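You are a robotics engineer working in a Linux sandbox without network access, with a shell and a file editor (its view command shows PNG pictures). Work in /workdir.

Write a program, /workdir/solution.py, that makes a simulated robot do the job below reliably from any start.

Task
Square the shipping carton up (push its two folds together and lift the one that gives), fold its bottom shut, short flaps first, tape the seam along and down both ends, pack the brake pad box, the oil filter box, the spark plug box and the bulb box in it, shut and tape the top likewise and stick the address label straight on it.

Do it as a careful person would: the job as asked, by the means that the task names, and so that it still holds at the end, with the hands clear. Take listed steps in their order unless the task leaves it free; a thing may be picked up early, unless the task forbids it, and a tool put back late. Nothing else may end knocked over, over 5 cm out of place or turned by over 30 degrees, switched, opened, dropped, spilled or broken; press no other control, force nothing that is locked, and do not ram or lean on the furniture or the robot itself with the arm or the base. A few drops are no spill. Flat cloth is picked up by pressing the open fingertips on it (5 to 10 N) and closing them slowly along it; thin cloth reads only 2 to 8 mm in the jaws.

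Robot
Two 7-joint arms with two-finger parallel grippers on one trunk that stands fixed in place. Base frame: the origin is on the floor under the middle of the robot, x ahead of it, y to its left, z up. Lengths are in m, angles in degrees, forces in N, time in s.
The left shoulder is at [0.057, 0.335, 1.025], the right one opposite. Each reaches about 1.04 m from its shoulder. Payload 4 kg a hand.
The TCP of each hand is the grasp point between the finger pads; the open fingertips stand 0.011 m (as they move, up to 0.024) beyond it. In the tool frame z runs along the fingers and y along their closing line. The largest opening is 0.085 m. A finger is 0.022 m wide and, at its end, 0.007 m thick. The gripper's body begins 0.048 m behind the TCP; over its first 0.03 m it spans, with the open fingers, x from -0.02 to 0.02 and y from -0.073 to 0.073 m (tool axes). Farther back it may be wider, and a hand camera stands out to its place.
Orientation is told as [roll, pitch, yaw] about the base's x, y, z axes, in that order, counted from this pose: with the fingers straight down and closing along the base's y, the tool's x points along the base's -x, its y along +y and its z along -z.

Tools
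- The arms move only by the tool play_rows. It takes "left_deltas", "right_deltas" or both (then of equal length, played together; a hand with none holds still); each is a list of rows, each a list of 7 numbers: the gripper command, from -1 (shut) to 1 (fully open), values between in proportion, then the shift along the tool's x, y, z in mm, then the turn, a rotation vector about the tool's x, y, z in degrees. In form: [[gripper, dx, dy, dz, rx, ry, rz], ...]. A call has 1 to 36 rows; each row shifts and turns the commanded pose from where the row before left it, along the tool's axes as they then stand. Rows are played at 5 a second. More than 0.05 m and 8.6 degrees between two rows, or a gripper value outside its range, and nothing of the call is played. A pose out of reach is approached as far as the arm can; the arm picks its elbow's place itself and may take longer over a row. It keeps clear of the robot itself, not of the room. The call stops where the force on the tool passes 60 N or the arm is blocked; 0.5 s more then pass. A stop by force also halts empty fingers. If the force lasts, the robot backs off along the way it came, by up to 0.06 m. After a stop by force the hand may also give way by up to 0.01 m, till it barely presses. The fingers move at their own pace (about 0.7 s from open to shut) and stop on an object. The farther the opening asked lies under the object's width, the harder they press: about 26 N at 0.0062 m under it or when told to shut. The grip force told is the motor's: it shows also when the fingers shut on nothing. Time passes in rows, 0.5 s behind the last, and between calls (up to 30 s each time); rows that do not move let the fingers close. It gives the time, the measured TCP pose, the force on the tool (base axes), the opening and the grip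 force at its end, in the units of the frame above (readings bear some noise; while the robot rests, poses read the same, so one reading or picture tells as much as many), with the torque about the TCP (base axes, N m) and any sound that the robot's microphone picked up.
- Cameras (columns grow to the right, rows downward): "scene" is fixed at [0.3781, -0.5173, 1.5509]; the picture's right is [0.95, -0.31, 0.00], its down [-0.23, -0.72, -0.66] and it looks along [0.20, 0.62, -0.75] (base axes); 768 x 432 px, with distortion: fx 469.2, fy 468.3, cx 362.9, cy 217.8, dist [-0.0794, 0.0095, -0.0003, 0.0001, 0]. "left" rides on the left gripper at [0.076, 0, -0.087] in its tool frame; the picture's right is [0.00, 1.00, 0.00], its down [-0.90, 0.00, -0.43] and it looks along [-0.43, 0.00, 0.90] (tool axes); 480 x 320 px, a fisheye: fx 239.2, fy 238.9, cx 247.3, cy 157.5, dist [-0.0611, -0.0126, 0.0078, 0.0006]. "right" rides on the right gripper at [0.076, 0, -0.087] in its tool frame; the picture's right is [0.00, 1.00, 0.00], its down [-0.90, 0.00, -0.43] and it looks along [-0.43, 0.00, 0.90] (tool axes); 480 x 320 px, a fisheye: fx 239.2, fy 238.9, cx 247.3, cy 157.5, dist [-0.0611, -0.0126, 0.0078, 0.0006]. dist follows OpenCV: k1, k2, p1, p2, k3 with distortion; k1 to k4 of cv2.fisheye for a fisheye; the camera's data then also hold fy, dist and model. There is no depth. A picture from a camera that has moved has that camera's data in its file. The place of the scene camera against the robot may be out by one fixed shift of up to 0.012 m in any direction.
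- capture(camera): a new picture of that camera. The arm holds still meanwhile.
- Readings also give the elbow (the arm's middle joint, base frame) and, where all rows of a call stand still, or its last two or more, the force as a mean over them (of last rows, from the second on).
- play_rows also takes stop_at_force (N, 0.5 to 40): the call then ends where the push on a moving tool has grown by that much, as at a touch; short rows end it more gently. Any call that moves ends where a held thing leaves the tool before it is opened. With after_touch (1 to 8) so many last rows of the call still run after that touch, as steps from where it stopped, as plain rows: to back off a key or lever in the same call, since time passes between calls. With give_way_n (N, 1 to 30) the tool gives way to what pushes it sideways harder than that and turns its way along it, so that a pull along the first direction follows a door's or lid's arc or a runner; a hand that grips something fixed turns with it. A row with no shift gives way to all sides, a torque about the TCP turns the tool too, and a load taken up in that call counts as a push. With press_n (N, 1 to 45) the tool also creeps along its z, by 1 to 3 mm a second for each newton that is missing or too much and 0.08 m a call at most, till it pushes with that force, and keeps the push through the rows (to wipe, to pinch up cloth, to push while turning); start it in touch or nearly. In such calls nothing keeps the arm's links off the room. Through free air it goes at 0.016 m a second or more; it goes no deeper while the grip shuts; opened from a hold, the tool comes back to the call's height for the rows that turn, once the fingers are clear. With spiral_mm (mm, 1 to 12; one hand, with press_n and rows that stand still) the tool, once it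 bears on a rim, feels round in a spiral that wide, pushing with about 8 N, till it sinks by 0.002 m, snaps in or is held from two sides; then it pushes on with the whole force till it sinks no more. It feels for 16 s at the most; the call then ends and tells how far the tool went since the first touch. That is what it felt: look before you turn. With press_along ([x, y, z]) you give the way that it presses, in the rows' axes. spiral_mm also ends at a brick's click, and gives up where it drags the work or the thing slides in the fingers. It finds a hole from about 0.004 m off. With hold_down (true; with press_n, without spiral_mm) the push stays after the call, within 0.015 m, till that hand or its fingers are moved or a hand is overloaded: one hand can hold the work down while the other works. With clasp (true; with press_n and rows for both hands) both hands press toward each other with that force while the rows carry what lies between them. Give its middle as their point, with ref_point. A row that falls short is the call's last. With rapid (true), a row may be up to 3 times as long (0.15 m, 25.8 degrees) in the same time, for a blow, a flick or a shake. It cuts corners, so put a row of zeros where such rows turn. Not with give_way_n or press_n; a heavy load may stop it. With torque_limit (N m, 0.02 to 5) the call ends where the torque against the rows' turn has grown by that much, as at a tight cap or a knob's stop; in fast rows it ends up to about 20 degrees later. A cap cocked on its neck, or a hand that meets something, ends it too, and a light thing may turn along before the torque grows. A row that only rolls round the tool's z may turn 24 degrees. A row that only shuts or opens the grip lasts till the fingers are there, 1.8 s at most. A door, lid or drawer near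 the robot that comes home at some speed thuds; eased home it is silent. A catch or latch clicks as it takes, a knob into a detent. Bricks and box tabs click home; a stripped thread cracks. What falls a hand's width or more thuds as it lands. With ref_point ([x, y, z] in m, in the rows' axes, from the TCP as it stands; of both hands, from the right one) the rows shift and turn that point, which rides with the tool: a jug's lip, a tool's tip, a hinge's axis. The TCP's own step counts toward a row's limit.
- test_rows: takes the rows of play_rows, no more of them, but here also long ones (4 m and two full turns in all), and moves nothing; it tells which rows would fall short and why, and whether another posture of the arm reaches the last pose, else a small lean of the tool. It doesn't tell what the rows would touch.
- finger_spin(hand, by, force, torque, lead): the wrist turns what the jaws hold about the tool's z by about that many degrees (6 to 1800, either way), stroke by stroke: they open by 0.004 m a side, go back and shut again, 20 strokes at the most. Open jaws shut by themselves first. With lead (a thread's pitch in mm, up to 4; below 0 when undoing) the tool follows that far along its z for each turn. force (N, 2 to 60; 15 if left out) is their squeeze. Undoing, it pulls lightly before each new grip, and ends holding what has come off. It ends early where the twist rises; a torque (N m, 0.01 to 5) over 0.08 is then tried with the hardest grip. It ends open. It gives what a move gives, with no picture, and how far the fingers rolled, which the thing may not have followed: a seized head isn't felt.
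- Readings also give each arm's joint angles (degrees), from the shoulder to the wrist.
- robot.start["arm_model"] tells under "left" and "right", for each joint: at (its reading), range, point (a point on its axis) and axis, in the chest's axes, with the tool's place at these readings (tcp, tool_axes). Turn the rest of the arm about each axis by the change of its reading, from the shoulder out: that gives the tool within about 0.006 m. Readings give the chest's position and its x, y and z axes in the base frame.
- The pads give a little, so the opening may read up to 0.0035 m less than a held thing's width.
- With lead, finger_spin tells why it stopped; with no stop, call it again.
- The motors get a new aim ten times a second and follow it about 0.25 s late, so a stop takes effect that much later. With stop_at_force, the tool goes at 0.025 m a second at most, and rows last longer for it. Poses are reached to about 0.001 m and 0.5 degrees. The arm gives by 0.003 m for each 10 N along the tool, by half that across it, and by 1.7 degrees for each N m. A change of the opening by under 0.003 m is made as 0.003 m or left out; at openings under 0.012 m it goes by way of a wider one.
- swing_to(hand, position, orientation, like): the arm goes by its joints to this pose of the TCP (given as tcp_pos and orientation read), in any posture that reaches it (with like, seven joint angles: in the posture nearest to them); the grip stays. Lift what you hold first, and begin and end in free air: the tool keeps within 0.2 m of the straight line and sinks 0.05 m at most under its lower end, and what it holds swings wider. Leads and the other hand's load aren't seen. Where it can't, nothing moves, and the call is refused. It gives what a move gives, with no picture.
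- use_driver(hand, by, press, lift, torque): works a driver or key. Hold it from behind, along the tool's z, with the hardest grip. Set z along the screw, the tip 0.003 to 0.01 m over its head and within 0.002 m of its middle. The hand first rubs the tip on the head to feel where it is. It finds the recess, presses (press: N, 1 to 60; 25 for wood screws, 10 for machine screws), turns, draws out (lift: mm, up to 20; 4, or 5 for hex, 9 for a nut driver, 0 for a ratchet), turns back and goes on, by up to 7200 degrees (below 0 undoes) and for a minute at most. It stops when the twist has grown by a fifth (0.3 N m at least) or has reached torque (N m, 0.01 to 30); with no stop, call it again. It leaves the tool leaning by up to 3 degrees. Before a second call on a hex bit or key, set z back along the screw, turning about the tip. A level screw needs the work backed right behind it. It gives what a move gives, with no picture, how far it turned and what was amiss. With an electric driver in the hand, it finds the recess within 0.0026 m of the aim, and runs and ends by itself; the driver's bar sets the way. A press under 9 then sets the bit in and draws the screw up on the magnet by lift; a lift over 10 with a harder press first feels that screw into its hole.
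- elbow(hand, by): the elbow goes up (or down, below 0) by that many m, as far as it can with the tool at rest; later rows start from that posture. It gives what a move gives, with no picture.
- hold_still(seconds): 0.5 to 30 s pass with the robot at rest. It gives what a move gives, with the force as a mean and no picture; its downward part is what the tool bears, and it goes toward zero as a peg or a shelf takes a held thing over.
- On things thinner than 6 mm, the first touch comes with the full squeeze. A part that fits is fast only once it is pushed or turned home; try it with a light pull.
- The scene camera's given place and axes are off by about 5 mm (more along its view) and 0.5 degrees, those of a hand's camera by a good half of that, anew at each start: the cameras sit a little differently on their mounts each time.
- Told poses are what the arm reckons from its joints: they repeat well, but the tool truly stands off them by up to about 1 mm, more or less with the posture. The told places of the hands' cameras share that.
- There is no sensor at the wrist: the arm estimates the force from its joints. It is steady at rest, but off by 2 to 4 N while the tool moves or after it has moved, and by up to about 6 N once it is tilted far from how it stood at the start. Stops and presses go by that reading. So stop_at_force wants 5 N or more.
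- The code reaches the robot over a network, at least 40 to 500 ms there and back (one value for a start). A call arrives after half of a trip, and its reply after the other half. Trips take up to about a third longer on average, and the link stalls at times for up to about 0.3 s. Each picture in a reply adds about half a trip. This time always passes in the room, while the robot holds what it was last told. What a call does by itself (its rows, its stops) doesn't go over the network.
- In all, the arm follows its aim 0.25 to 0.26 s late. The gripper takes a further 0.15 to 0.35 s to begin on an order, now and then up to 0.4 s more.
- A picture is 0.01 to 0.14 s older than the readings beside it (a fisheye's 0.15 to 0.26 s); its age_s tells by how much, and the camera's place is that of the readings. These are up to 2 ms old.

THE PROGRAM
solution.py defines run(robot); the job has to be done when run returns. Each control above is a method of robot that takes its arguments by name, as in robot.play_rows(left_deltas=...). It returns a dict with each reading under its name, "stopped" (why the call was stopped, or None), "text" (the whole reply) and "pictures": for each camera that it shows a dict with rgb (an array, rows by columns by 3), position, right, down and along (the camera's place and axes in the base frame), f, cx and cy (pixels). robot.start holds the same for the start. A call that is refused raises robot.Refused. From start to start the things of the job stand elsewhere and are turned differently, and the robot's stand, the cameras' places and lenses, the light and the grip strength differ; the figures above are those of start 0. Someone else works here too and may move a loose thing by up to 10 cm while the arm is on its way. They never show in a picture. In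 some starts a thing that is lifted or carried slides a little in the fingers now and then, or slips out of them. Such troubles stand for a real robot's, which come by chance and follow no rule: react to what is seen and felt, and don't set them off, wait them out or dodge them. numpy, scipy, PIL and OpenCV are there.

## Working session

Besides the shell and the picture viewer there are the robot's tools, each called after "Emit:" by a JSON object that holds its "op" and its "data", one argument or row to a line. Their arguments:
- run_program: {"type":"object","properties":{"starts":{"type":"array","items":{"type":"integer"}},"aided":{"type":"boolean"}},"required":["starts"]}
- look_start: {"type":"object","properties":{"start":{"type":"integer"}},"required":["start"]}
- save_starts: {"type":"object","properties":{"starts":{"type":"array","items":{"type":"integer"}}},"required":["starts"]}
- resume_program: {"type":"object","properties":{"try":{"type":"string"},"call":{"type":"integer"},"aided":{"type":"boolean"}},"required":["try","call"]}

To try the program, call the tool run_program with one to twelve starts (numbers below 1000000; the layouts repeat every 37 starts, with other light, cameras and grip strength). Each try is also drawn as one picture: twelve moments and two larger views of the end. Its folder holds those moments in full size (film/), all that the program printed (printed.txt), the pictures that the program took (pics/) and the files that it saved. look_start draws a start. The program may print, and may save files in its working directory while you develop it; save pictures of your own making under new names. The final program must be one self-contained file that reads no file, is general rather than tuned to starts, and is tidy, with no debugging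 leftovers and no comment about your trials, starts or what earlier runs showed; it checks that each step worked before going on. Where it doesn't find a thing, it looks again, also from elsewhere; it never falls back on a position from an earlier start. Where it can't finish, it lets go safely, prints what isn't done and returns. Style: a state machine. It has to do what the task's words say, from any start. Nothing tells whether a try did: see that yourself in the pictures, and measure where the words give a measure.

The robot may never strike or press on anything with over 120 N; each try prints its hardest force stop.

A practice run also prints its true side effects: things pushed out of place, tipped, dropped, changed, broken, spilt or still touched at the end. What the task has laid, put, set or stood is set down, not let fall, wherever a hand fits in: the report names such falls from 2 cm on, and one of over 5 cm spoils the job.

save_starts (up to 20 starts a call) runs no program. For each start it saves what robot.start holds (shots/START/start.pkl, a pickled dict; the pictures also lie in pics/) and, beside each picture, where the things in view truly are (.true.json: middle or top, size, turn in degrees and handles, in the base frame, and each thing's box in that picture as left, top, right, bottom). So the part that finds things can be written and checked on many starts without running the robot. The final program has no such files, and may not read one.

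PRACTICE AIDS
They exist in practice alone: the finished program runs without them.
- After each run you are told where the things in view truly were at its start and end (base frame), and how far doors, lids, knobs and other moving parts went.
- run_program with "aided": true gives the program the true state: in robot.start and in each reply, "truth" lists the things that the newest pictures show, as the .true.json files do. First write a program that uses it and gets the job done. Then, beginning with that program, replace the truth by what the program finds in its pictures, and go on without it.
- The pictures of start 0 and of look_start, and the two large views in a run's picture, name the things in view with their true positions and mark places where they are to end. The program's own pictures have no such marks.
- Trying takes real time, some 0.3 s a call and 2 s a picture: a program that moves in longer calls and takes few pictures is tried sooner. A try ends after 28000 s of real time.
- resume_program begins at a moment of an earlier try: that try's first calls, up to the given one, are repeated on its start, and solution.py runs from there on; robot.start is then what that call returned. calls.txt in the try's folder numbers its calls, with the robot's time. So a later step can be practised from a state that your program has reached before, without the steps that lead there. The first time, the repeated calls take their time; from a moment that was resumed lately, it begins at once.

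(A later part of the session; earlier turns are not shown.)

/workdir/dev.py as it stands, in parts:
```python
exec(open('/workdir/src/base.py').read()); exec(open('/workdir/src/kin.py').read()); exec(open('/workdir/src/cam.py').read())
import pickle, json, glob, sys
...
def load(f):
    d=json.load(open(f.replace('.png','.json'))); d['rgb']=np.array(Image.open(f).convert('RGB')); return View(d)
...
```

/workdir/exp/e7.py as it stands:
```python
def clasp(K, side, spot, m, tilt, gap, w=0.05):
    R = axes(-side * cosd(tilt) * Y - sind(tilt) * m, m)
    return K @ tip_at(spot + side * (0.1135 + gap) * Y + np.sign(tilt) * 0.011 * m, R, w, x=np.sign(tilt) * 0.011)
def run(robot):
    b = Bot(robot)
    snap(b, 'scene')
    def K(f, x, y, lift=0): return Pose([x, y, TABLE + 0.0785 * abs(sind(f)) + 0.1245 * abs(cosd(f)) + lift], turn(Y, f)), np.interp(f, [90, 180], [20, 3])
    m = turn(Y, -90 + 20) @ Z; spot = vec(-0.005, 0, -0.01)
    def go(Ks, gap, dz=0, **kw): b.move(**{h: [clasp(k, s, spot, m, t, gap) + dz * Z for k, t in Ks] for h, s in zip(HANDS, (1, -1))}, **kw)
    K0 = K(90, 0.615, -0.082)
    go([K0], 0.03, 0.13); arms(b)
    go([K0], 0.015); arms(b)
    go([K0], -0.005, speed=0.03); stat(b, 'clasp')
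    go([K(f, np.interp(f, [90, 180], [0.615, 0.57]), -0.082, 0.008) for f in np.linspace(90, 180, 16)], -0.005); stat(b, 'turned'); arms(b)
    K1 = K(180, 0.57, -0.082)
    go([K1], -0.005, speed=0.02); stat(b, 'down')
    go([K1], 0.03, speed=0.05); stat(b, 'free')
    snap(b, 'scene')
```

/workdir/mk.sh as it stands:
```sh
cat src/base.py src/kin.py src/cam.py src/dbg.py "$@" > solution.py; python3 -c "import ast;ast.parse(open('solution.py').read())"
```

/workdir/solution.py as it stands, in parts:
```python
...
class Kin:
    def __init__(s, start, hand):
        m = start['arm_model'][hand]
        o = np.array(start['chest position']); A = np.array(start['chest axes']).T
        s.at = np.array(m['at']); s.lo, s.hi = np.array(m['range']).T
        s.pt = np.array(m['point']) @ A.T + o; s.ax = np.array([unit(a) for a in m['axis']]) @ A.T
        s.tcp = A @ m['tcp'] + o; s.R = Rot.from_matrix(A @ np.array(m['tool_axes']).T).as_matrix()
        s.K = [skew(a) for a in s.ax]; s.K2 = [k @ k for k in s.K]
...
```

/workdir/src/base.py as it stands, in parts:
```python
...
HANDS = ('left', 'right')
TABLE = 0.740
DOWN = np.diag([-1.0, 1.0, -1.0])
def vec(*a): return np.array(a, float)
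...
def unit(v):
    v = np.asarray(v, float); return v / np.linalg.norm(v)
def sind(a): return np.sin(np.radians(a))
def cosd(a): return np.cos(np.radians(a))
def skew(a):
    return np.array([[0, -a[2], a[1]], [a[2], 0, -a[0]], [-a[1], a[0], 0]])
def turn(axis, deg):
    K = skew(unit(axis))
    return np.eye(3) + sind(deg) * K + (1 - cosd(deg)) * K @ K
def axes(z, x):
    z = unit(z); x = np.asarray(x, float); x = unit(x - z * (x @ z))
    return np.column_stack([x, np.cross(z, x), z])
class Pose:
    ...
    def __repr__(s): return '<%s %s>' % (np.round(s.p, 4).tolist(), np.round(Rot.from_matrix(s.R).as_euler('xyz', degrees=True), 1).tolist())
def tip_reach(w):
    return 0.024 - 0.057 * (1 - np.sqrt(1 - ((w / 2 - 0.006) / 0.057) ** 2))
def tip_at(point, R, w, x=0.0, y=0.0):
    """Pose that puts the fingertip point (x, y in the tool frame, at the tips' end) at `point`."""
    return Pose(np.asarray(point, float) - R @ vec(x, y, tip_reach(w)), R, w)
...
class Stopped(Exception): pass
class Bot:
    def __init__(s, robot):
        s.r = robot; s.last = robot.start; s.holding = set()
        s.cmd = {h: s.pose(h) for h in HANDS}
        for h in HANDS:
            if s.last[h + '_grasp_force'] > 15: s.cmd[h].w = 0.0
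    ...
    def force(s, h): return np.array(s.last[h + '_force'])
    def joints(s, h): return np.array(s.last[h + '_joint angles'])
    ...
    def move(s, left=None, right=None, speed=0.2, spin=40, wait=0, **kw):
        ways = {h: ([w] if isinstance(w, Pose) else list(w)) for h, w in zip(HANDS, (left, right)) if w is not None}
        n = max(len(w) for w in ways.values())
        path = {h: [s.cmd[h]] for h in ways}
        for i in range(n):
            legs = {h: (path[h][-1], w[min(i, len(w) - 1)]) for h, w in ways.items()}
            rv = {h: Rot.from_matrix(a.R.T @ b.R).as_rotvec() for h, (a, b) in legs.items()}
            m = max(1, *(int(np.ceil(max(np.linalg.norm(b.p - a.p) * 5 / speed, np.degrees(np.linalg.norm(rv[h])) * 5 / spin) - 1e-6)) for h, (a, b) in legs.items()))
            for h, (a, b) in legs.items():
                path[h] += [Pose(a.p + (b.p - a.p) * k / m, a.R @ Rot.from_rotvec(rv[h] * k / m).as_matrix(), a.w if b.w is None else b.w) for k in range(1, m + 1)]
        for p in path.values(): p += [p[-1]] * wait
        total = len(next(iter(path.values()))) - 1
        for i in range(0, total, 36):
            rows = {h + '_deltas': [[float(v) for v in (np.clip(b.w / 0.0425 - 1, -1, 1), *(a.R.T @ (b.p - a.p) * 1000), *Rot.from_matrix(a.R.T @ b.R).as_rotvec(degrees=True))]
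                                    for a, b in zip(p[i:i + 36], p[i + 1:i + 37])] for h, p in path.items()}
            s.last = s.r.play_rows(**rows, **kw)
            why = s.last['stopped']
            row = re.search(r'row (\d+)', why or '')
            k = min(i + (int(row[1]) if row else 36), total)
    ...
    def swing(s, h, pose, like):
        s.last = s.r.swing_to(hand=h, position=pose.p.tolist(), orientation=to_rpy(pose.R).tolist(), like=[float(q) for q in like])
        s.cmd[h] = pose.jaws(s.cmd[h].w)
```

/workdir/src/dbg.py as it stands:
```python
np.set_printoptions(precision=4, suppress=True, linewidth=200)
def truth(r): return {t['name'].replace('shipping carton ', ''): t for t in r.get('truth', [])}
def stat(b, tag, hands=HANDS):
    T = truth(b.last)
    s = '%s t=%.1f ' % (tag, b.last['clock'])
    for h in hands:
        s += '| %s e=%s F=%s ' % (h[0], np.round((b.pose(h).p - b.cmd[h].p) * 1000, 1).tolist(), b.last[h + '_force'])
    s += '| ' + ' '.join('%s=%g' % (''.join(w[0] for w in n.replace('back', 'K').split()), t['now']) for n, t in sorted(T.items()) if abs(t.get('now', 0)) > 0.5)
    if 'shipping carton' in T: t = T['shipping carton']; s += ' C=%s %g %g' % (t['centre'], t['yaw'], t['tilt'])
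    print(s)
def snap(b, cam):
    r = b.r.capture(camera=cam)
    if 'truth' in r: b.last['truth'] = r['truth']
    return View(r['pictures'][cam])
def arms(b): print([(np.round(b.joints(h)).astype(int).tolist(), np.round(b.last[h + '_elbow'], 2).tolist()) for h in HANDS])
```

```bash
cd /workdir; cat > src/kin.py <<'E'
class Kin:
    """Kinematics of one arm, to foresee the postures that a path leads through."""
    def __init__(s, start, hand):
        m = start['arm_model'][hand]
        o = np.array(start['chest position']); A = np.array(start['chest axes']).T
        s.side = SIDE[hand]
        s.at = np.array(m['at']); s.lo, s.hi = np.array(m['range']).T
        s.pt = np.array(m['point']) @ A.T + o; s.ax = np.array([unit(a) for a in m['axis']]) @ A.T
        s.tcp = A @ m['tcp'] + o; s.R = Rot.from_matrix(A @ np.array(m['tool_axes']).T).as_matrix()
        s.K = np.array([skew(a) for a in s.ax]); s.K2 = s.K @ s.K
    def fk(s, q):
        R = np.eye(3); t = np.zeros(3); P = np.empty((7, 3)); A = np.empty((7, 3))
        d = np.radians(np.asarray(q) - s.at)[:, None, None]
        for i, T in enumerate(np.eye(3) + np.sin(d) * s.K + (1 - np.cos(d)) * s.K2):
            P[i] = R @ s.pt[i] + t; A[i] = R @ s.ax[i]
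            R = R @ T
            t = P[i] - R @ s.pt[i]
        return R @ s.tcp + t, R @ s.R, P, A
    def ik(s, goal, q, fixed=()):
        q = np.array(q, float)
        for _ in range(40):
            p, R, P, A = s.fk(q)
            e = np.r_[goal.p - p, 0.3 * Rot.from_matrix(goal.R @ R.T).as_rotvec()]
            if np.linalg.norm(e) < 5e-4: return q
            J = np.vstack([np.cross(A, p - P).T, 0.3 * A.T])
            J[:, list(fixed)] = 0
            dq = np.degrees(J.T @ np.linalg.solve(J @ J.T + 1e-4 * np.eye(6), e))
            q = np.clip(q + dq * min(1, 25 / max(1e-9, abs(dq).max())), s.lo, s.hi)
    def trace(s, q, poses):
        """Postures along the straight legs through `poses`; None where the arm can't follow."""
        a = Pose(*s.fk(q)[:2]); out = [np.array(q, float)]
        for b in poses:
            for c in between(a, b, steps(a, b, 0.04, 8)):
                out.append(s.ik(c, out[-1]))
                if out[-1] is None: return None
            a = b
        return out
    def strain(s, qs):
        """How awkward the worst of these postures is; from 10 on it is not to be taken."""
        if qs is None: return 1e3
        worst = 0
        for q in qs:
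            P = s.fk(q)[2]; out = s.side * P[3, 1]
            room = np.minimum(q - s.lo, s.hi - q)
            c = np.sum(np.maximum(0, 12 - room) ** 2) / 10 + (q[2] / 70) ** 2 + max(0, 0.2 - out) * 10 + max(0, 1.05 - P[3, 2]) * 60
            if s.side > 0: c += (max(0, out - 0.33) / 0.019) ** 2
            worst = max(worst, c)
        return worst
    def posture(s, path):
        """The posture at path[0] from which the arm follows the path most easily, and its strain."""
        best = (1e3, None)
        for j3 in (0, -15, 15, -30, 30, 45, -45, 60):
            for j7 in (0, 110, -110):
                q = s.ik(path[0], [20 + 0.7 * j3, 45, j3, 80, -10, 65, j7], fixed=[2])
                if q is not None:
                    c = s.strain([q])
                    if c < best[0]: c = s.strain(s.trace(q, path[1:]))
                    if c < best[0]: best = (c, q)
                    break
            if best[0] < 0.3: break
        return best
E
python3 - <<'E'
s=open('/workdir/src/base.py').read()
s=s.replace("TABLE = 0.740","SIDE = {'left': 1, 'right': -1}\nTABLE = 0.740")
s=s.replace("def tip_reach(w):",'''def steps(a, b, shift, angle):
    turned = np.degrees(Rot.from_matrix(a.R.T @ b.R).magnitude())
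    return max(1, int(np.ceil(max(np.linalg.norm(b.p - a.p) / shift, turned / angle) - 1e-6)))
def between(a, b, n):
    rv = Rot.from_matrix(a.R.T @ b.R).as_rotvec()
    return [Pose(a.p + (b.p - a.p) * k / n, a.R @ Rot.from_rotvec(rv * k / n).as_matrix(), a.w if b.w is None else b.w) for k in range(1, n + 1)]
def tip_reach(w):''')
i=s.index("            rv = {h: Rot"); j=s.index("        for p in path.values(): p += [p[-1]] * wait")
s=s[:i]+'''            m = max(steps(a, b, speed / 5, spin / 5) for a, b in legs.values())
            for h, (a, b) in legs.items(): path[h] += between(a, b, m)
        for h in ways:
            qs = s.kin[h].trace(s.joints(h), ways[h])
            if s.kin[h].strain(qs and qs[1:]) > max(10, s.kin[h].strain([s.joints(h)])):
                raise Stopped('%s arm: path too awkward %s' % (h, qs and np.round(qs[-1])))
'''+s[j:]
s=s.replace("s.holding = set()","s.holding = set()\n        s.kin = {h: Kin(MODEL or robot.start, h) for h in HANDS}")
s+='''        print('  swing', h, s.last['clock'], np.round(s.joints(h)), s.last['stopped'] or '')
    def reach(s, **paths):
        """Brings the hands through free air to the first pose of their paths, in postures fit for the rest."""
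        direct = {}
        for h, path in paths.items():
            path = [path] if isinstance(path, Pose) else path
            k = s.kin[h]; c = k.strain(k.trace(s.joints(h), path)); direct[h] = path[0]
            if c > 1.5:
                best, q = k.posture(path)
                if best > 10: raise Stopped('%s arm: out of reach %.1f %s' % (h, best, q))
                if c > best + 1: s.swing(h, path[0], q)
        s.move(**direct)
'''
open('/workdir/src/base.py','w').write(s)
import pickle
st=pickle.load(open('/workdir/shots/5/start.pkl','rb'))
open('/workdir/src/model.py','w').write('MODEL = %r\n'%{k:st[k] for k in ('arm_model','chest position','chest axes')})
E
sed -i 's#src/dbg.py#src/dbg.py src/model.py#' mk.sh
python3 - <<'E'
s=open('/workdir/exp/e7.py').read()
s=s.replace("    go([K0], 0.03, 0.13); arms(b)","""    Ks = [K(f, np.interp(f, [90, 180], [0.615, 0.57]), -0.082, 0.008) for f in np.linspace(90, 180, 16)]
    b.reach(**{h: [clasp(K0[0], s, spot, m, 20, 0.03) + 0.15 * Z] + [clasp(k, s, spot, m, t, 0.02) for k, t in Ks] for h, s in SIDE.items()}); arms(b)""")
open('/workdir/exp/e7.py','w').write(s)
E
sh mk.sh exp/e7.py; head -c 300 src/model.py
```

```text
MODEL = {'arm_model': {'left': {'at': [20.02, 16.91, 37.37, 90.33, -10.54, 76.18, -161.27], 'range': [[-175.0, 175.0], [-126.0, 126.0], [-175.0, 175.0], [2.0, 145.0], [-175.0, 175.0], [-117.0, 117.0], [-175.0, 175.0]], 'point': [[0.06, 0.33, -0.1284], [0.0618, 0.3351, 0.0], [0.1215, 0.3201, 0.2013],
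```

Emit:
{"op": "resume_program", "data": {
  "try": "runs/022_start5",
  "call": 13,
  "aided": true
}}

```text
start 5: the program ran to its end; ended at 78 s after 9 calls; force stops 0; side effects: none; picture: runs/026_start5/film.png
truly, at the start (base frame, m): shipping carton middle [0.615, 0.01, 0.742], turned -90.0 degrees; brake pad box middle [0.491, 0.229, 0.755], turned 143.0 degrees; shipping carton inside top [0.572, 0.01, 0.818], turned -90.0 degrees; oil filter box middle [0.52, 0.335, 0.764], turned -102.0 degrees; spark plug box middle [0.605, 0.215, 0.753], turned -90.0 degrees; bulb box middle [0.61, 0.335, 0.759], turned -81.0 degrees; address label middle [0.762, 0.255, 0.815], turned -90.0 degrees; shipping carton back bottom flap middle [0.528, -0.14, 0.751], turned to 0.0 degrees (shut 90.0, open 0.0); shipping carton right bottom flap middle [0.532, -0.175, 0.744], turned to -0.0 degrees (shut 90.0, open 0.0); shipping carton front bottom flap middle [0.528, 0.01, 0.742], turned to 0.0 degrees (shut 90.0, open 0.0); shipping carton left bottom flap middle [0.532, 0.045, 0.748], turned to 0.0 degrees (shut 90.0, open 0.0); shipping carton back wall middle [0.614, -0.14, 0.751], turned to 178.0 degrees (shut 90.0, open 0.0); shipping carton right wall middle [0.614, -0.175, 0.744], turned to 2.0 degrees (shut 90.0, open 0.0); shipping carton left wall middle [0.615, 0.045, 0.748], turned to 2.0 degrees (shut 90.0, open 0.0); label feeder middle [0.765, 0.255, 0.777], turned -90.0 degrees; shipping carton back top flap middle [0.701, -0.14, 0.751], turned to 0.0 degrees (shut 90.0, open 0.0)
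truly, at the end (base frame, m): shipping carton middle [0.493, -0.081, 0.864], turned -90.0 degrees; brake pad box middle [0.491, 0.229, 0.755], turned 143.0 degrees; shipping carton inside top [0.569, -0.08, 0.906], turned -90.0 degrees; oil filter box middle [0.52, 0.335, 0.764], turned -102.0 degrees; spark plug box middle [0.605, 0.215, 0.753], turned -90.0 degrees; bulb box middle [0.61, 0.335, 0.759], turned -81.0 degrees; address label middle [0.762, 0.255, 0.815], turned -90.0 degrees; shipping carton left wall middle [0.569, 0.03, 0.864], turned to 88.6 degrees (shut 90.0, open 0.0); shipping carton right wall middle [0.57, -0.194, 0.864], turned to 88.6 degrees (shut 90.0, open 0.0); shipping carton left bottom flap middle [0.569, 0.03, 0.946], turned to -0.0 degrees (shut 90.0, open 0.0); shipping carton right bottom flap middle [0.57, -0.194, 0.946], turned to 0.0 degrees (shut 90.0, open 0.0); shipping carton left top flap middle [0.569, 0.03, 0.782], turned to -0.0 degrees (shut 90.0, open 0.0); shipping carton right top flap middle [0.57, -0.194, 0.782], turned to 0.0 degrees (shut 90.0, open 0.0); shipping carton back wall middle [0.646, -0.083, 0.864], turned to 91.4 degrees (shut 90.0, open 0.0); shipping carton back bottom flap middle [0.646, -0.083, 0.95], turned to 0.0 degrees (shut 90.0, open 0.0); shipping carton front bottom flap middle [0.493, -0.081, 0.95], turned to 0.0 degrees (shut 90.0, open 0.0)
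truly, parts that move: shipping carton back bottom flap turns from 90 (shut) to 0 (open) degrees: 0 at the start, 0 to 0 on the way, 0 at the end; shipping carton right bottom flap turns from 90 (shut) to 0 (open) degrees: -0 at the start, -0 to -0 on the way, 0 at the end; shipping carton front bottom flap turns from 90 (shut) to 0 (open) degrees: 0 at the start, 0 to 0 on the way, 0 at the end; shipping carton left bottom flap turns from 90 (shut) to 0 (open) degrees: 0 at the start, 0 to 0 on the way, -0 at the end; shipping carton back wall turns from 90 (shut) to 0 (open) degrees: 178 at the start, 90.7 to 178 on the way, 91.4 at the end; shipping carton right wall turns from 90 (shut) to 0 (open) degrees: 2 at the start, 2 to 89.3 on the way, 88.6 at the end; shipping carton left wall turns from 90 (shut) to 0 (open) degrees: 2 at the start, 2 to 89.3 on the way, 88.6 at the end; shipping carton back top flap turns from 90 (shut) to 0 (open) degrees: 0 at the start, 0 to 0 on the way, 0 at the end
  swing left 65.6 [  1.  54.  11.  75. -75.  93. 111.] 
[([1, 54, 11, 75, -75, 93, 111], [0.4, 0.33, 1.27]), ([-34, 62, -33, 64, -37, 88, 97], [0.36, -0.54, 1.22])]
[([2, 69, 11, 74, -78, 88, 123], [0.45, 0.32, 1.18]), ([-32, 76, -31, 64, -34, 79, 108], [0.4, -0.55, 1.13])]
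clasp t=71.7 | l e=[2.0, 4.8, 0.2] F=[1.5, 8.4, 1.1] | r e=[0.8, -4.9, -0.6] F=[-0.2, -7.2, -1.0] | Kw=90.7 lw=89.3 rw=89.3 C=[0.616, -0.081, 0.742] -90 0
turned t=75.6 | l e=[1.1, 4.8, -0.3] F=[2.3, 7.1, 0.2] | r e=[0.4, -4.9, -0.4] F=[1.0, -7.7, -0.3] | Kw=91.2 lw=88.8 rw=88.8 C=[0.494, -0.081, 0.872] -90 90
[([0, 71, 6, 84, -89, 98, 45], [0.46, 0.34, 1.16]), ([-31, 76, -21, 76, -56, 89, 35], [0.4, -0.55, 1.13])]
down t=76.6 | l e=[1.2, 4.4, 0.6] F=[2.1, 7.4, 1.8] | r e=[1.2, -5.3, 0.3] F=[0.6, -8.7, -0.2] | Kw=91.4 lw=88.6 rw=88.6 C=[0.494, -0.081, 0.864] -90 90
free t=78.0 | l e=[-0.5, -0.3, 0.2] F=[1.2, 0.5, 1.3] | r e=[-0.4, -0.2, -0.3] F=[1.0, 0.9, -0.6] | Kw=91.4 lw=88.6 rw=88.6 C=[0.493, -0.081, 0.864] -90 90
```

```bash
cd /workdir; tail -1 runs/026_start5/calls.txt; cat > exp/e8.py <<'E'
def on_flap(hinge, out, a, r, lean, dip, w=0.02):
    """Hand leaning outward whose tips bear on the flap's outer face, r from its crease, the flap folded in by a."""
    along, normal = cosd(a) * Z - sind(a) * out, sind(a) * Z + cosd(a) * out
    R = axes(-cosd(lean) * Z - sind(lean) * out, out)
    return tip_at(hinge + r * along + (0.0035 + 0.011 * abs(R[:, 0] @ normal) - dip) * normal, R, w)
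def run(robot):
    b = Bot(robot)
    K = Pose([0.5695, -0.082, 0.864])
    def short(s, a, dip=0.002): return K @ on_flap(vec(0, s * 0.11, 0.0445), s * Y, a, 0.055, 18, dip)
    b.move(**{h: b.cmd[h] + vec(0, s * 0.02, 0.12) for h, s in SIDE.items()})
    b.reach(**{h: [short(s, 0, -0.04) + 0.05 * Z, short(s, 0), short(s, 90), short(s, 135)] for h, s in SIDE.items()})
    snap(b, 'left'); snap(b, 'right')
    def sweep(a0, a1): b.move(**{h: [short(s, a) for a in np.linspace(a0, a1, int(abs(a1 - a0) / 10) + 1)] for h, s in SIDE.items()})
    b.move(**{h: short(s, 0, -0.012) for h, s in SIDE.items()})
    sweep(0, 40); stat(b, 'a40'); sweep(40, -5); stat(b, 'back', [])
    sweep(0, 90); stat(b, 'a90'); sweep(90, 10); stat(b, 'back', [])
    sweep(10, 125); stat(b, 'a125'); sweep(125, 40); stat(b, 'back', [])
    b.move(**{h: b.cmd[h] + vec(0, s * 0.1, 0.08) for h, s in SIDE.items()}); stat(b, 'free', [])
E
sh mk.sh exp/e8.py
```

```text
22 78.2 s capture
```

Emit:
{"op": "resume_program", "data": {
  "try": "runs/026_start5",
  "call": 22,
  "aided": true
}}

```text
start 5: the program ran to its end; ended at 108 s after 13 calls; force stops 0; side effects: none; picture: runs/027_start5/film.png
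truly, at the start (base frame, m): shipping carton middle [0.615, 0.01, 0.742], turned -90.0 degrees; brake pad box middle [0.491, 0.229, 0.755], turned 143.0 degrees; shipping carton inside top [0.572, 0.01, 0.818], turned -90.0 degrees; oil filter box middle [0.52, 0.335, 0.764], turned -102.0 degrees; spark plug box middle [0.605, 0.215, 0.753], turned -90.0 degrees; bulb box middle [0.61, 0.335, 0.759], turned -81.0 degrees; address label middle [0.762, 0.255, 0.815], turned -90.0 degrees; shipping carton back bottom flap middle [0.528, -0.14, 0.751], turned to 0.0 degrees (shut 90.0, open 0.0); shipping carton right bottom flap middle [0.532, -0.175, 0.744], turned to -0.0 degrees (shut 90.0, open 0.0); shipping carton front bottom flap middle [0.528, 0.01, 0.742], turned to 0.0 degrees (shut 90.0, open 0.0); shipping carton left bottom flap middle [0.532, 0.045, 0.748], turned to 0.0 degrees (shut 90.0, open 0.0); shipping carton back wall middle [0.614, -0.14, 0.751], turned to 178.0 degrees (shut 90.0, open 0.0); shipping carton right wall middle [0.614, -0.175, 0.744], turned to 2.0 degrees (shut 90.0, open 0.0); shipping carton left wall middle [0.615, 0.045, 0.748], turned to 2.0 degrees (shut 90.0, open 0.0); label feeder middle [0.765, 0.255, 0.777], turned -90.0 degrees; shipping carton back top flap middle [0.701, -0.14, 0.751], turned to 0.0 degrees (shut 90.0, open 0.0)
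truly, at the end (base frame, m): shipping carton middle [0.492, -0.084, 0.864], turned -89.0 degrees; brake pad box middle [0.491, 0.229, 0.755], turned 143.0 degrees; shipping carton inside top [0.569, -0.082, 0.906], turned -89.0 degrees; oil filter box middle [0.52, 0.335, 0.764], turned -102.0 degrees; spark plug box middle [0.605, 0.215, 0.753], turned -90.0 degrees; bulb box middle [0.61, 0.335, 0.759], turned -81.0 degrees; address label middle [0.762, 0.255, 0.815], turned -90.0 degrees; shipping carton right bottom flap middle [0.571, -0.162, 0.926], turned to 62.2 degrees (shut 90.0, open 0.0); shipping carton left bottom flap middle [0.567, -0.006, 0.926], turned to 63.1 degrees (shut 90.0, open 0.0); shipping carton right wall middle [0.571, -0.196, 0.864], turned to 88.7 degrees (shut 90.0, open 0.0); shipping carton left wall middle [0.567, 0.028, 0.864], turned to 88.7 degrees (shut 90.0, open 0.0); shipping carton back bottom flap middle [0.646, -0.084, 0.95], turned to 0.0 degrees (shut 90.0, open 0.0); shipping carton front bottom flap middle [0.492, -0.084, 0.95], turned to 0.0 degrees (shut 90.0, open 0.0); shipping carton back wall middle [0.646, -0.084, 0.864], turned to 91.3 degrees (shut 90.0, open 0.0); shipping carton right top flap middle [0.571, -0.196, 0.782], turned to 0.0 degrees (shut 90.0, open 0.0); shipping carton left top flap middle [0.567, 0.028, 0.782], turned to -0.0 degrees (shut 90.0, open 0.0)
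truly, parts that move: shipping carton back bottom flap turns from 90 (shut) to 0 (open) degrees: 0 at the start, 0 to 0 on the way, 0 at the end; shipping carton right bottom flap turns from 90 (shut) to 0 (open) degrees: -0 at the start, -0 to 120.9 on the way, 62.2 at the end; shipping carton front bottom flap turns from 90 (shut) to 0 (open) degrees: 0 at the start, 0 to 0 on the way, 0 at the end; shipping carton left bottom flap turns from 90 (shut) to 0 (open) degrees: 0 at the start, 0 to 122.1 on the way, 63.1 at the end; shipping carton back wall turns from 90 (shut) to 0 (open) degrees: 178 at the start, 90.7 to 178 on the way, 91.3 at the end; shipping carton right wall turns from 90 (shut) to 0 (open) degrees: 2 at the start, 2 to 89.3 on the way, 88.7 at the end; shipping carton left wall turns from 90 (shut) to 0 (open) degrees: 2 at the start, 2 to 89.3 on the way, 88.7 at the end; shipping carton back top flap turns from 90 (shut) to 0 (open) degrees: 0 at the start, 0 to 0 on the way, 0 at the end
  swing left 87.5 [  17.   32.    2.   68.  -19.   76. -101.] 
a40 t=94.1 | l e=[0.5, 2.6, 0.3] F=[0.0, 4.2, 1.2] | r e=[0.1, -2.9, 0.3] F=[0.0, -5.4, 0.7] | Kw=90.7 lbf=37.8 lw=89.3 rbf=41.1 rw=89.3 C=[0.493, -0.085, 0.864] -89 90
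back t=95.8 | Kw=90.8 lbf=16.1 lw=89.2 rbf=17.8 rw=89.2 C=[0.492, -0.085, 0.864] -89 90
a90 t=98.5 | l e=[1.1, 0.7, 3.3] F=[0.1, 2.6, 4.4] | r e=[0.3, -0.8, 2.2] F=[-0.3, -3.4, 3.9] | Kw=90.9 lbf=86.8 lw=89.1 rbf=87.5 rw=89.1 C=[0.493, -0.084, 0.864] -89 90
back t=100.9 | Kw=91 lbf=43.4 lw=89 rbf=43.7 rw=89 C=[0.493, -0.084, 0.864] -89 90
a125 t=104.0 | l e=[-0.3, -1.9, 2.7] F=[0.4, -0.9, 3.2] | r e=[-0.5, 1.3, 0.8] F=[-0.2, 0.1, 4.2] | Kw=91.3 lbf=122.1 lw=88.7 rbf=120.9 rw=88.7 C=[0.492, -0.084, 0.864] -89 90
back t=106.6 | Kw=91.3 lbf=63.1 lw=88.7 rbf=62.2 rw=88.7 C=[0.492, -0.084, 0.864] -89 90
free t=108.0 | Kw=91.3 lbf=63.1 lw=88.7 rbf=62.2 rw=88.7 C=[0.492, -0.084, 0.864] -89 90
```

```bash
cd /workdir; tail -13 runs/027_start5/calls.txt | tr '\n' ';'; python3 - <<'E'
s=open('/workdir/exp/e8.py').read()
i=s.index("    b.move(**{h: b.cmd[h] + vec(0, s * 0.02")
s=s[:i]+'''    snap(b, 'scene')
    def sweep(a0, a1): b.move(**{h: [short(s, a) for a in np.linspace(a0, a1, int(abs(a1 - a0) / 10) + 2)] for h, s in SIDE.items()})
    sweep(0, 133); stat(b, 'a133'); sweep(133, 140); stat(b, 'a140'); sweep(140, 148); stat(b, 'a148')
    sweep(148, 60); stat(b, 'back', [])
    for hold in (5, 10, 20):
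        sweep(60, 140); b.last = robot.hold_still(seconds=hold); stat(b, 'held'); sweep(140, 65); stat(b, 'back', [])
    b.move(**{h: b.cmd[h] + vec(0, s * 0.1, 0.12) for h, s in SIDE.items()})
    b.last = robot.hold_still(seconds=20); stat(b, 'free', [])
'''
open('/workdir/exp/e8b.py','w').write(s.replace("0.055, 18, dip","0.055, np.interp(a, [90, 140], [18, 10]), dip"))
E
sh mk.sh exp/e8b.py
```

```text
23 79.7 s play_rows;24 87.5 s swing_to;25 90.9 s play_rows;26 91.0 s capture;27 91.4 s capture;28 92.5 s play_rows;29 94.1 s play_rows;30 95.8 s play_rows;31 98.5 s play_rows;32 100.9 s play_rows;33 104.0 s play_rows;34 106.6 s play_rows;35 108.0 s play_rows;
```

Emit:
{"op": "resume_program", "data": {
  "try": "runs/027_start5",
  "call": 28,
  "aided": true
}}

```text
start 5: the program ran to its end; ended at 176 s after 16 calls; force stops 0; side effects: none; picture: runs/028_start5/film.png
truly, at the start (base frame, m): shipping carton middle [0.615, 0.01, 0.742], turned -90.0 degrees; brake pad box middle [0.491, 0.229, 0.755], turned 143.0 degrees; shipping carton inside top [0.572, 0.01, 0.818], turned -90.0 degrees; oil filter box middle [0.52, 0.335, 0.764], turned -102.0 degrees; spark plug box middle [0.605, 0.215, 0.753], turned -90.0 degrees; bulb box middle [0.61, 0.335, 0.759], turned -81.0 degrees; address label middle [0.762, 0.255, 0.815], turned -90.0 degrees; shipping carton back bottom flap middle [0.528, -0.14, 0.751], turned to 0.0 degrees (shut 90.0, open 0.0); shipping carton right bottom flap middle [0.532, -0.175, 0.744], turned to -0.0 degrees (shut 90.0, open 0.0); shipping carton front bottom flap middle [0.528, 0.01, 0.742], turned to 0.0 degrees (shut 90.0, open 0.0); shipping carton left bottom flap middle [0.532,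 0.045, 0.748], turned to 0.0 degrees (shut 90.0, open 0.0); shipping carton back wall middle [0.614, -0.14, 0.751], turned to 178.0 degrees (shut 90.0, open 0.0); shipping carton right wall middle [0.614, -0.175, 0.744], turned to 2.0 degrees (shut 90.0, open 0.0); shipping carton left wall middle [0.615, 0.045, 0.748], turned to 2.0 degrees (shut 90.0, open 0.0); label feeder middle [0.765, 0.255, 0.777], turned -90.0 degrees; shipping carton back top flap middle [0.701, -0.14, 0.751], turned to 0.0 degrees (shut 90.0, open 0.0)
truly, at the end (base frame, m): shipping carton middle [0.492, -0.083, 0.864], turned -89.0 degrees; brake pad box middle [0.491, 0.229, 0.755], turned 143.0 degrees; shipping carton inside top [0.569, -0.082, 0.906], turned -89.0 degrees; oil filter box middle [0.52, 0.335, 0.764], turned -102.0 degrees; spark plug box middle [0.605, 0.215, 0.753], turned -90.0 degrees; bulb box middle [0.61, 0.335, 0.759], turned -81.0 degrees; address label middle [0.762, 0.255, 0.815], turned -90.0 degrees; shipping carton right bottom flap middle [0.571, -0.158, 0.914], turned to 81.3 degrees (shut 90.0, open 0.0); shipping carton left bottom flap middle [0.567, -0.009, 0.913], turned to 82.8 degrees (shut 90.0, open 0.0); shipping carton right wall middle [0.571, -0.195, 0.864], turned to 88.8 degrees (shut 90.0, open 0.0); shipping carton left wall middle [0.567, 0.028, 0.864], turned to 88.8 degrees (shut 90.0, open 0.0); shipping carton back bottom flap middle [0.645, -0.084, 0.95], turned to 0.0 degrees (shut 90.0, open 0.0); shipping carton front bottom flap middle [0.492, -0.083, 0.95], turned to 0.0 degrees (shut 90.0, open 0.0); shipping carton back wall middle [0.645, -0.084, 0.864], turned to 91.2 degrees (shut 90.0, open 0.0); shipping carton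 right top flap middle [0.57, -0.195, 0.782], turned to 0.0 degrees (shut 90.0, open 0.0); shipping carton left top flap middle [0.567, 0.028, 0.782], turned to -0.0 degrees (shut 90.0, open 0.0)
truly, parts that move: shipping carton back bottom flap turns from 90 (shut) to 0 (open) degrees: 0 at the start, 0 to 0 on the way, 0 at the end; shipping carton right bottom flap turns from 90 (shut) to 0 (open) degrees: -0 at the start, -0 to 142.1 on the way, 81.3 at the end; shipping carton front bottom flap turns from 90 (shut) to 0 (open) degrees: 0 at the start, 0 to 0 on the way, 0 at the end; shipping carton left bottom flap turns from 90 (shut) to 0 (open) degrees: 0 at the start, 0 to 145.4 on the way, 82.8 at the end; shipping carton back wall turns from 90 (shut) to 0 (open) degrees: 178 at the start, 91 to 178 on the way, 91.2 at the end; shipping carton right wall turns from 90 (shut) to 0 (open) degrees: 2 at the start, 2 to 89 on the way, 88.8 at the end; shipping carton left wall turns from 90 (shut) to 0 (open) degrees: 2 at the start, 2 to 89 on the way, 88.8 at the end; shipping carton back top flap turns from 90 (shut) to 0 (open) degrees: 0 at the start, 0 to 0 on the way, 0 at the end
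a133 t=96.4 | l e=[0.0, -2.3, 2.9] F=[0.9, -0.6, 2.7] | r e=[0.3, 0.9, 2.1] F=[-0.5, 1.2, 3.4] | Kw=91 lbf=130.1 lw=89 rbf=127.4 rw=89 C=[0.493, -0.084, 0.864] -89 90
a140 t=97.4 | l e=[0.2, -2.3, 2.5] F=[-0.2, -1.0, 2.6] | r e=[0.1, 0.8, 2.1] F=[-0.5, 0.4, 2.9] | Kw=91 lbf=137.5 lw=89 rbf=134.1 rw=89 C=[0.493, -0.084, 0.864] -89 90
a148 t=98.5 | l e=[-0.5, -2.5, 2.4] F=[1.0, -1.5, 2.2] | r e=[-0.3, 1.4, 1.6] F=[-0.2, 0.9, 3.1] | Kw=91 lbf=145.4 lw=89 rbf=142.1 rw=89 C=[0.492, -0.084, 0.864] -89 90
back t=101.1 | Kw=91 lbf=77.6 lw=89 rbf=75.9 rw=89 C=[0.492, -0.084, 0.864] -89 90
held t=109.4 | l e=[0.2, -0.3, 1.0] F=[-0.7, -1.6, 2.3] | r e=[-0.3, -0.6, 0.6] F=[-0.6, 2.4, 2.0] | Kw=91.1 lbf=139.6 lw=88.9 rbf=136.9 rw=88.9 C=[0.492, -0.083, 0.864] -89 90
back t=111.9 | Kw=91.2 lbf=81.9 lw=88.8 rbf=80.5 rw=88.8 C=[0.492, -0.083, 0.864] -89 90
held t=125.1 | l e=[0.6, 0.2, 1.1] F=[-0.5, -1.6, 2.1] | r e=[0.2, -0.5, 0.4] F=[-0.5, 0.8, 2.1] | Kw=91.4 lbf=139.9 lw=88.6 rbf=137.2 rw=88.6 C=[0.492, -0.083, 0.864] -89 90
back t=127.6 | Kw=91.4 lbf=82.8 lw=88.6 rbf=81.3 rw=88.6 C=[0.492, -0.083, 0.864] -89 90
held t=150.9 | l e=[0.0, -0.1, 0.8] F=[0.0, -2.1, 0.4] | r e=[0.1, -0.7, 0.6] F=[-0.2, 2.1, 1.3] | Kw=91.4 lbf=139.8 lw=88.6 rbf=137.1 rw=88.6 C=[0.492, -0.083, 0.864] -89 90
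back t=153.4 | Kw=91.2 lbf=82.8 lw=88.8 rbf=81.3 rw=88.8 C=[0.492, -0.083, 0.864] -89 90
free t=176.2 | Kw=91.2 lbf=82.8 lw=88.8 rbf=81.3 rw=88.8 C=[0.492, -0.083, 0.864] -89 90
```

```bash
cd /workdir; cat > exp/e9.py <<'E'
def support(R, w, n):
    """Offset from the TCP to the fingertip corner that lies foremost against normal n."""
    c = vec(0.011, w / 2 + 0.007, 0) * -np.clip(R.T @ n * 20, -1, 1) + tip_reach(w) * Z
    return R @ c
def on_flap(hinge, out, a, r, R, dip, w=0.0):
    along, normal = cosd(a) * Z - sind(a) * out, sind(a) * Z + cosd(a) * out
    return Pose(hinge + r * along + (0.0035 - dip) * normal - support(R, w, normal), R, w)
def run(robot):
    b = Bot(robot)
    K = Pose([0.569, -0.084, 0.864])
    def long(s, a, dip=0.004):
        R = axes([0.1 if s > 0 else 0.35, -s * 0.6, -1], X)
        return K @ on_flap(vec(s * 0.075, s * 0.012, 0.0483), s * X, a, np.interp(a, [20, 80], [0.062, 0.045]), R, dip, 0.002)
    b.reach(**{h: [long(s, 0, -0.03) + 0.05 * Z, long(s, 0), long(s, 85)] for h, s in SIDE.items()})
    snap(b, 'left'); snap(b, 'right')
    def sweep(a0, a1): b.move(**{h: [long(s, a) for a in np.linspace(a0, a1, int(abs(a1 - a0) / 10) + 1)] for h, s in SIDE.items()})
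    b.move(**{h: long(s, 0, -0.012) for h, s in SIDE.items()})
    for a, c in ((0, 10), (10, 20), (20, 35), (35, 60), (60, 86)):
        sweep(a, c); stat(b, 'a%d' % c)
        if abs(b.force('left')[0]) > 22: return
    b.last = robot.hold_still(seconds=6)
    sweep(86, 30); stat(b, 'back', [])
    b.move(**{h: b.cmd[h] + vec(0, s * 0.1, 0.08) for h, s in SIDE.items()}); stat(b, 'free', [])
E
sh mk.sh exp/e9.py
```

```text
(no output)
```

Emit:
{"op": "resume_program", "data": {
  "try": "runs/027_start5",
  "call": 35,
  "aided": true
}}

```text
start 5: the program ran to its end; ended at 115 s after 6 calls; force stops 0; side effects: pk carton back bottom is still touched; pk carton front bottom is still touched; picture: runs/029_start5/film.png
truly, at the start (base frame, m): shipping carton middle [0.615, 0.01, 0.742], turned -90.0 degrees; brake pad box middle [0.491, 0.229, 0.755], turned 143.0 degrees; shipping carton inside top [0.572, 0.01, 0.818], turned -90.0 degrees; oil filter box middle [0.52, 0.335, 0.764], turned -102.0 degrees; spark plug box middle [0.605, 0.215, 0.753], turned -90.0 degrees; bulb box middle [0.61, 0.335, 0.759], turned -81.0 degrees; address label middle [0.762, 0.255, 0.815], turned -90.0 degrees; shipping carton back bottom flap middle [0.528, -0.14, 0.751], turned to 0.0 degrees (shut 90.0, open 0.0); shipping carton right bottom flap middle [0.532, -0.175, 0.744], turned to -0.0 degrees (shut 90.0, open 0.0); shipping carton front bottom flap middle [0.528, 0.01, 0.742], turned to 0.0 degrees (shut 90.0, open 0.0); shipping carton left bottom flap middle [0.532, 0.045, 0.748], turned to 0.0 degrees (shut 90.0, open 0.0); shipping carton back wall middle [0.614, -0.14, 0.751], turned to 178.0 degrees (shut 90.0, open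 0.0); shipping carton right wall middle [0.614, -0.175, 0.744], turned to 2.0 degrees (shut 90.0, open 0.0); shipping carton left wall middle [0.615, 0.045, 0.748], turned to 2.0 degrees (shut 90.0, open 0.0); label feeder middle [0.765, 0.255, 0.777], turned -90.0 degrees; shipping carton back top flap middle [0.701, -0.14, 0.751], turned to 0.0 degrees (shut 90.0, open 0.0)
truly, at the end (base frame, m): shipping carton middle [0.499, -0.075, 0.864], turned -91.0 degrees; brake pad box middle [0.491, 0.229, 0.755], turned 143.0 degrees; shipping carton inside top [0.573, -0.076, 0.909], turned -91.0 degrees; oil filter box middle [0.52, 0.335, 0.764], turned -102.0 degrees; spark plug box middle [0.605, 0.215, 0.753], turned -90.0 degrees; bulb box middle [0.61, 0.335, 0.759], turned -81.0 degrees; address label middle [0.762, 0.255, 0.815], turned -90.0 degrees; shipping carton front bottom flap middle [0.499, -0.075, 0.95], turned to 5.9 degrees (shut 90.0, open 0.0); shipping carton back bottom flap middle [0.644, -0.077, 0.957], turned to 5.9 degrees (shut 90.0, open 0.0); shipping carton left bottom flap middle [0.574, 0.002, 0.929], turned to 63.2 degrees (shut 90.0, open 0.0); shipping carton right bottom flap middle [0.572, -0.154, 0.929], turned to 62.5 degrees (shut 90.0, open 0.0); shipping carton back wall middle [0.652, -0.077, 0.871], turned to 90.1 degrees (shut 90.0, open 0.0); shipping carton left wall middle [0.577, 0.036, 0.867], turned to 89.9 degrees (shut 90.0, open 0.0); shipping carton right wall middle [0.574, -0.188, 0.867], turned to 89.9 degrees (shut 90.0, open 0.0); shipping carton front top flap middle [0.503, -0.075, 0.778], turned to 0.7 degrees (shut 90.0, open 0.0); shipping carton back top flap middle [0.656, -0.077, 0.784], turned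 to 0.2 degrees (shut 90.0, open 0.0)
truly, parts that move: shipping carton back bottom flap turns from 90 (shut) to 0 (open) degrees: 0 at the start, 0 to 5.9 on the way, 5.9 at the end; shipping carton right bottom flap turns from 90 (shut) to 0 (open) degrees: -0 at the start, -0 to 120.9 on the way, 62.5 at the end; shipping carton front bottom flap turns from 90 (shut) to 0 (open) degrees: 0 at the start, 0 to 5.9 on the way, 5.9 at the end; shipping carton left bottom flap turns from 90 (shut) to 0 (open) degrees: 0 at the start, 0 to 122.1 on the way, 63.2 at the end; shipping carton back wall turns from 90 (shut) to 0 (open) degrees: 178 at the start, 90.1 to 178 on the way, 90.1 at the end; shipping carton right wall turns from 90 (shut) to 0 (open) degrees: 2 at the start, 2 to 89.9 on the way, 89.9 at the end; shipping carton left wall turns from 90 (shut) to 0 (open) degrees: 2 at the start, 2 to 89.9 on the way, 89.9 at the end; shipping carton back top flap turns from 90 (shut) to 0 (open) degrees: 0 at the start, 0 to 0.2 on the way, 0.2 at the end
a10 t=113.8 | l e=[10.0, 6.8, 0.8] F=[14.2, 3.1, 0.8] | r e=[-8.6, 1.2, -3.6] F=[-14.8, -4.0, -1.0] | Kbf=5.8 Kw=90.1 fbf=5.8 ftf=0.7 lbf=63.1 lw=89.9 rbf=62.4 rw=89.9 C=[0.496, -0.076, 0.864] -93 88
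a20 t=114.9 | l e=[20.6, 13.4, 4.6] F=[29.1, 3.9, 2.2] | r e=[-16.2, 2.3, -0.9] F=[-29.0, -6.3, 7.0] | Kbf=5.9 Kw=90.1 fbf=5.9 ftf=0.7 lbf=63.2 lw=89.9 rbf=62.5 rw=89.9 C=[0.499, -0.075, 0.864] -91 87
```

```bash
cd /workdir; python3 - <<'E'
s=open('/workdir/exp/e9.py').read()
s=s.replace("    b.reach(**{h: [long(s, 0, -0.03)",'''    snap(b, 'scene')
    def short(s, a, dip=0.004):
        lean = np.interp(a, [90, 150], [18, 8])
        return K @ on_flap(vec(0, s * 0.11, 0.0445), s * Y, a, 0.052, axes(-cosd(lean) * Z - sind(lean) * s * Y, s * Y), dip, 0.02)
    def sweep0(a0, a1): b.move(**{h: [short(s, a) for a in np.linspace(a0, a1, int(abs(a1 - a0) / 10) + 2)] for h, s in SIDE.items()})
    sweep0(0, 152); b.last = robot.hold_still(seconds=6); stat(b, 'held'); sweep0(152, 70)
    b.move(**{h: b.cmd[h] + vec(0, s * 0.1, 0.12) for h, s in SIDE.items()}); stat(b, 'free', [])
    b.reach(**{h: [long(s, 0, -0.03)''').replace("((0, 10), (10, 20), (20, 35), (35, 60), (60, 86))","((0, 20), (20, 40), (40, 86))")
open('/workdir/exp/e9.py','w').write(s)
E
sh mk.sh exp/e9.py
```

```text
(no output)
```

Emit:
{"op": "resume_program", "data": {
  "try": "runs/027_start5",
  "call": 28,
  "aided": true
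}}

```text
start 5: the program ran to its end; ended at 128 s after 15 calls; force stops 0; side effects: none; picture: runs/030_start5/film.png
truly, at the start (base frame, m): shipping carton middle [0.615, 0.01, 0.742], turned -90.0 degrees; brake pad box middle [0.491, 0.229, 0.755], turned 143.0 degrees; shipping carton inside top [0.572, 0.01, 0.818], turned -90.0 degrees; oil filter box middle [0.52, 0.335, 0.764], turned -102.0 degrees; spark plug box middle [0.605, 0.215, 0.753], turned -90.0 degrees; bulb box middle [0.61, 0.335, 0.759], turned -81.0 degrees; address label middle [0.762, 0.255, 0.815], turned -90.0 degrees; shipping carton back bottom flap middle [0.528, -0.14, 0.751], turned to 0.0 degrees (shut 90.0, open 0.0); shipping carton right bottom flap middle [0.532, -0.175, 0.744], turned to -0.0 degrees (shut 90.0, open 0.0); shipping carton front bottom flap middle [0.528, 0.01, 0.742], turned to 0.0 degrees (shut 90.0, open 0.0); shipping carton left bottom flap middle [0.532, 0.045, 0.748], turned to 0.0 degrees (shut 90.0, open 0.0); shipping carton back wall middle [0.614, -0.14, 0.751], turned to 178.0 degrees (shut 90.0, open 0.0); shipping carton right wall middle [0.614, -0.175, 0.744], turned to 2.0 degrees (shut 90.0, open 0.0); shipping carton left wall middle [0.615, 0.045, 0.748], turned to 2.0 degrees (shut 90.0, open 0.0); label feeder middle [0.765, 0.255, 0.777], turned -90.0 degrees; shipping carton back top flap middle [0.701, -0.14, 0.751], turned to 0.0 degrees (shut 90.0, open 0.0)
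truly, at the end (base frame, m): shipping carton middle [0.492, -0.077, 0.864], turned -92.0 degrees; brake pad box middle [0.491, 0.229, 0.755], turned 143.0 degrees; shipping carton inside top [0.568, -0.079, 0.906], turned -92.0 degrees; oil filter box middle [0.52, 0.335, 0.764], turned -102.0 degrees; spark plug box middle [0.605, 0.215, 0.753], turned -90.0 degrees; bulb box middle [0.61, 0.335, 0.759], turned -81.0 degrees; address label middle [0.762, 0.255, 0.815], turned -90.0 degrees; shipping carton right bottom flap middle [0.568, -0.156, 0.907], turned to 91.2 degrees (shut 90.0, open 0.0); shipping carton left bottom flap middle [0.569, -0.009, 0.907], turned to 91.6 degrees (shut 90.0, open 0.0); shipping carton front bottom flap middle [0.519, -0.078, 0.939], turned to 45.1 degrees (shut 90.0, open 0.0); shipping carton back bottom flap middle [0.618, -0.087, 0.939], turned to 46.2 degrees (shut 90.0, open 0.0); shipping carton right wall middle [0.565, -0.194, 0.864], turned to 87.7 degrees (shut 90.0, open 0.0); shipping carton left wall middle [0.572, 0.029, 0.864], turned to 87.7 degrees (shut 90.0, open 0.0); shipping carton back wall middle [0.645, -0.087, 0.864], turned to 92.3 degrees (shut 90.0, open 0.0); shipping carton right top flap middle [0.565, -0.194, 0.782], turned to 0.0 degrees (shut 90.0, open 0.0); shipping carton left top flap middle [0.572, 0.029, 0.782], turned to -0.0 degrees (shut 90.0, open 0.0)
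truly, parts that move: shipping carton back bottom flap turns from 90 (shut) to 0 (open) degrees: 0 at the start, 0 to 80.6 on the way, 46.2 at the end; shipping carton right bottom flap turns from 90 (shut) to 0 (open) degrees: -0 at the start, -0 to 152.4 on the way, 91.2 at the end; shipping carton front bottom flap turns from 90 (shut) to 0 (open) degrees: 0 at the start, 0 to 78.7 on the way, 45.1 at the end; shipping carton left bottom flap turns from 90 (shut) to 0 (open) degrees: 0 at the start, 0 to 153.1 on the way, 91.6 at the end; shipping carton back wall turns from 90 (shut) to 0 (open) degrees: 178 at the start, 91.2 to 178 on the way, 92.3 at the end; shipping carton right wall turns from 90 (shut) to 0 (open) degrees: 2 at the start, 2 to 88.8 on the way, 87.7 at the end; shipping carton left wall turns from 90 (shut) to 0 (open) degrees: 2 at the start, 2 to 88.8 on the way, 87.7 at the end; shipping carton back top flap turns from 90 (shut) to 0 (open) degrees: 0 at the start, 0 to 5.9 on the way, 0.9 at the end
held t=103.4 | l e=[0.1, -0.6, -0.0] F=[0.3, -3.4, 0.3] | r e=[-0.1, -0.1, -0.2] F=[-0.6, 2.6, 0.0] | Kw=91.3 lbf=153.1 lw=88.7 rbf=152.4 rw=88.7 C=[0.492, -0.084, 0.864] -89 90
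free t=107.8 | Kw=91.2 lbf=91.6 lw=88.8 rbf=91.2 rw=88.8 C=[0.492, -0.084, 0.864] -89 90
a20 t=114.6 | l e=[4.9, 4.2, 1.0] F=[6.6, 1.7, -0.9] | r e=[-4.0, -0.7, -1.6] F=[-6.6, -1.4, -1.1] | Kbf=19.9 Kw=92.6 fbf=21.7 ftf=0.7 lbf=91.6 lw=87.4 rbf=91.2 rw=87.4 C=[0.493, -0.076, 0.865] -92 89
a40 t=115.9 | l e=[4.0, 3.8, 3.8] F=[6.1, 1.8, 2.8] | r e=[-0.6, -1.7, 1.2] F=[-4.4, -1.9, 4.6] | Kbf=37.6 Kw=92.6 fbf=41.5 ftf=3.1 lbf=91.6 lw=87.4 rbf=91.2 rw=87.4 C=[0.492, -0.076, 0.864] -92 90
a86 t=117.6 | l e=[3.6, 1.6, 5.7] F=[4.2, 0.8, 6.0] | r e=[-1.5, -0.2, 2.7] F=[-5.6, -0.4, 3.8] | Kbf=79.5 Ktf=5.9 Kw=92.6 fbf=78.3 ftf=-2.2 lbf=91.6 lw=87.4 rbf=91.2 rw=87.4 C=[0.499, -0.077, 0.864] -92 90
back t=126.1 | Kbf=46.2 Ktf=0.9 Kw=92.3 fbf=45.1 ftf=1.7 lbf=91.6 lw=87.7 rbf=91.2 rw=87.7 C=[0.492, -0.077, 0.864] -92 90
free t=127.7 | Kbf=46.2 Kw=92.3 fbf=45.1 lbf=91.6 lw=87.7 rbf=91.2 rw=87.7 C=[0.492, -0.077, 0.864] -92 90
```

```bash
cd /workdir; tail -1 runs/030_start5/calls.txt; cat > exp/gun.py <<'E'
HOLD = Pose([-0.185, 0.0335, 0.0], turn(Y, -30) @ axes(-Z, X), 0.0)
def gun_true(T):
    t = T['red tape gun']; R = turn(Z, t['yaw'])
    return Pose(vec(*t['handles'][0]) + R @ vec(0.234, -0.0335, 0), R)
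def gun(S, s, z, lean):
    """S: seam frame (origin top centre, y travel). roller centre at (s, z); handle leaning ahead by lean."""
    return S @ Pose([0, s, z], turn(X, -lean) @ np.column_stack([-Z, -Y, -X])) @ HOLD
E
cat > t.py <<'E'
exec(open('dev.py').read()); exec(open('exp/gun.py').read())
st=pickle.load(open('shots/5/start.pkl','rb'))
k=Kin(st,'right')
for x,y,z in ((0.54,-0.08,0.916),(0.54,-0.08,0.844),(0.64,0.0,0.916)):
  for yaw in (0,20,45,70,90):
    S=Pose([x,y,z],turn(Z,yaw))
    path=[gun(S,-0.126,-0.055,-30),gun(S,-0.126,0.012,-20),gun(S,0,0.012,20),gun(S,0.126,0.012,55),gun(S,0.126,-0.055,60)]
    c,q=k.posture(path)
    if q is None: print(x,z,yaw,'none'); continue
    qs=k.trace(q,path[1:]); print(x,z,yaw,round(c,1),np.round(q),np.round(qs[-1]),np.round(k.fk(qs[-1])[2][3],2))
E
python3 t.py
```

```text
43 127.7 s play_rows
0.54 0.916 0 9.1 [-56.  21. -45. 142.  30. -38. 149.] [ -97.  -74. -134.   41.   32.   78.  143.] [0.1  0.07 1.14]
0.54 0.916 20 17.9 [   9.   33.   45.  120. -104.   75.  -77.] [ 116.   76.   78.   87. -175.  -38.  -25.] [-0.11  0.04  1.12]
0.54 0.916 45 1.7 [ -41.   53.  -45.   81.  -41.   45. -109.] [  57.   49.  -47.  125.  -69. -102.  -90.] [ 0.24 -0.07  1.31]
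0.54 0.916 70 none
0.54 0.916 90 none
0.54 0.844 0 none
0.54 0.844 20 3.6 [ 16.  52.  60. 123.  65. -95. 107.] [104.  66.  44.  86.  52.  48. 114.] [-0.03  0.05  1.19]
0.54 0.844 45 3.8 [ -42.   60.  -45.   83.  -42.   40. -101.] [  58.   61.  -45.  125.  -63. -109.  -98.] [ 0.26 -0.02  1.23]
0.54 0.844 70 none
0.54 0.844 90 none
0.64 0.916 0 none
0.64 0.916 20 2.2 [ -37.   43.  -45.  103. -107.   16.  -63.] [ 60.  67. -34.  57. -72. -90. -53.] [0.26 0.   1.19]
0.64 0.916 45 1.4 [ -21.   58.  -30.   60.  -47.   49. -116.] [ 64.  45. -18. 108. -65. -72. -84.] [ 0.19 -0.07  1.33]
0.64 0.916 70 none
0.64 0.916 90 none
```

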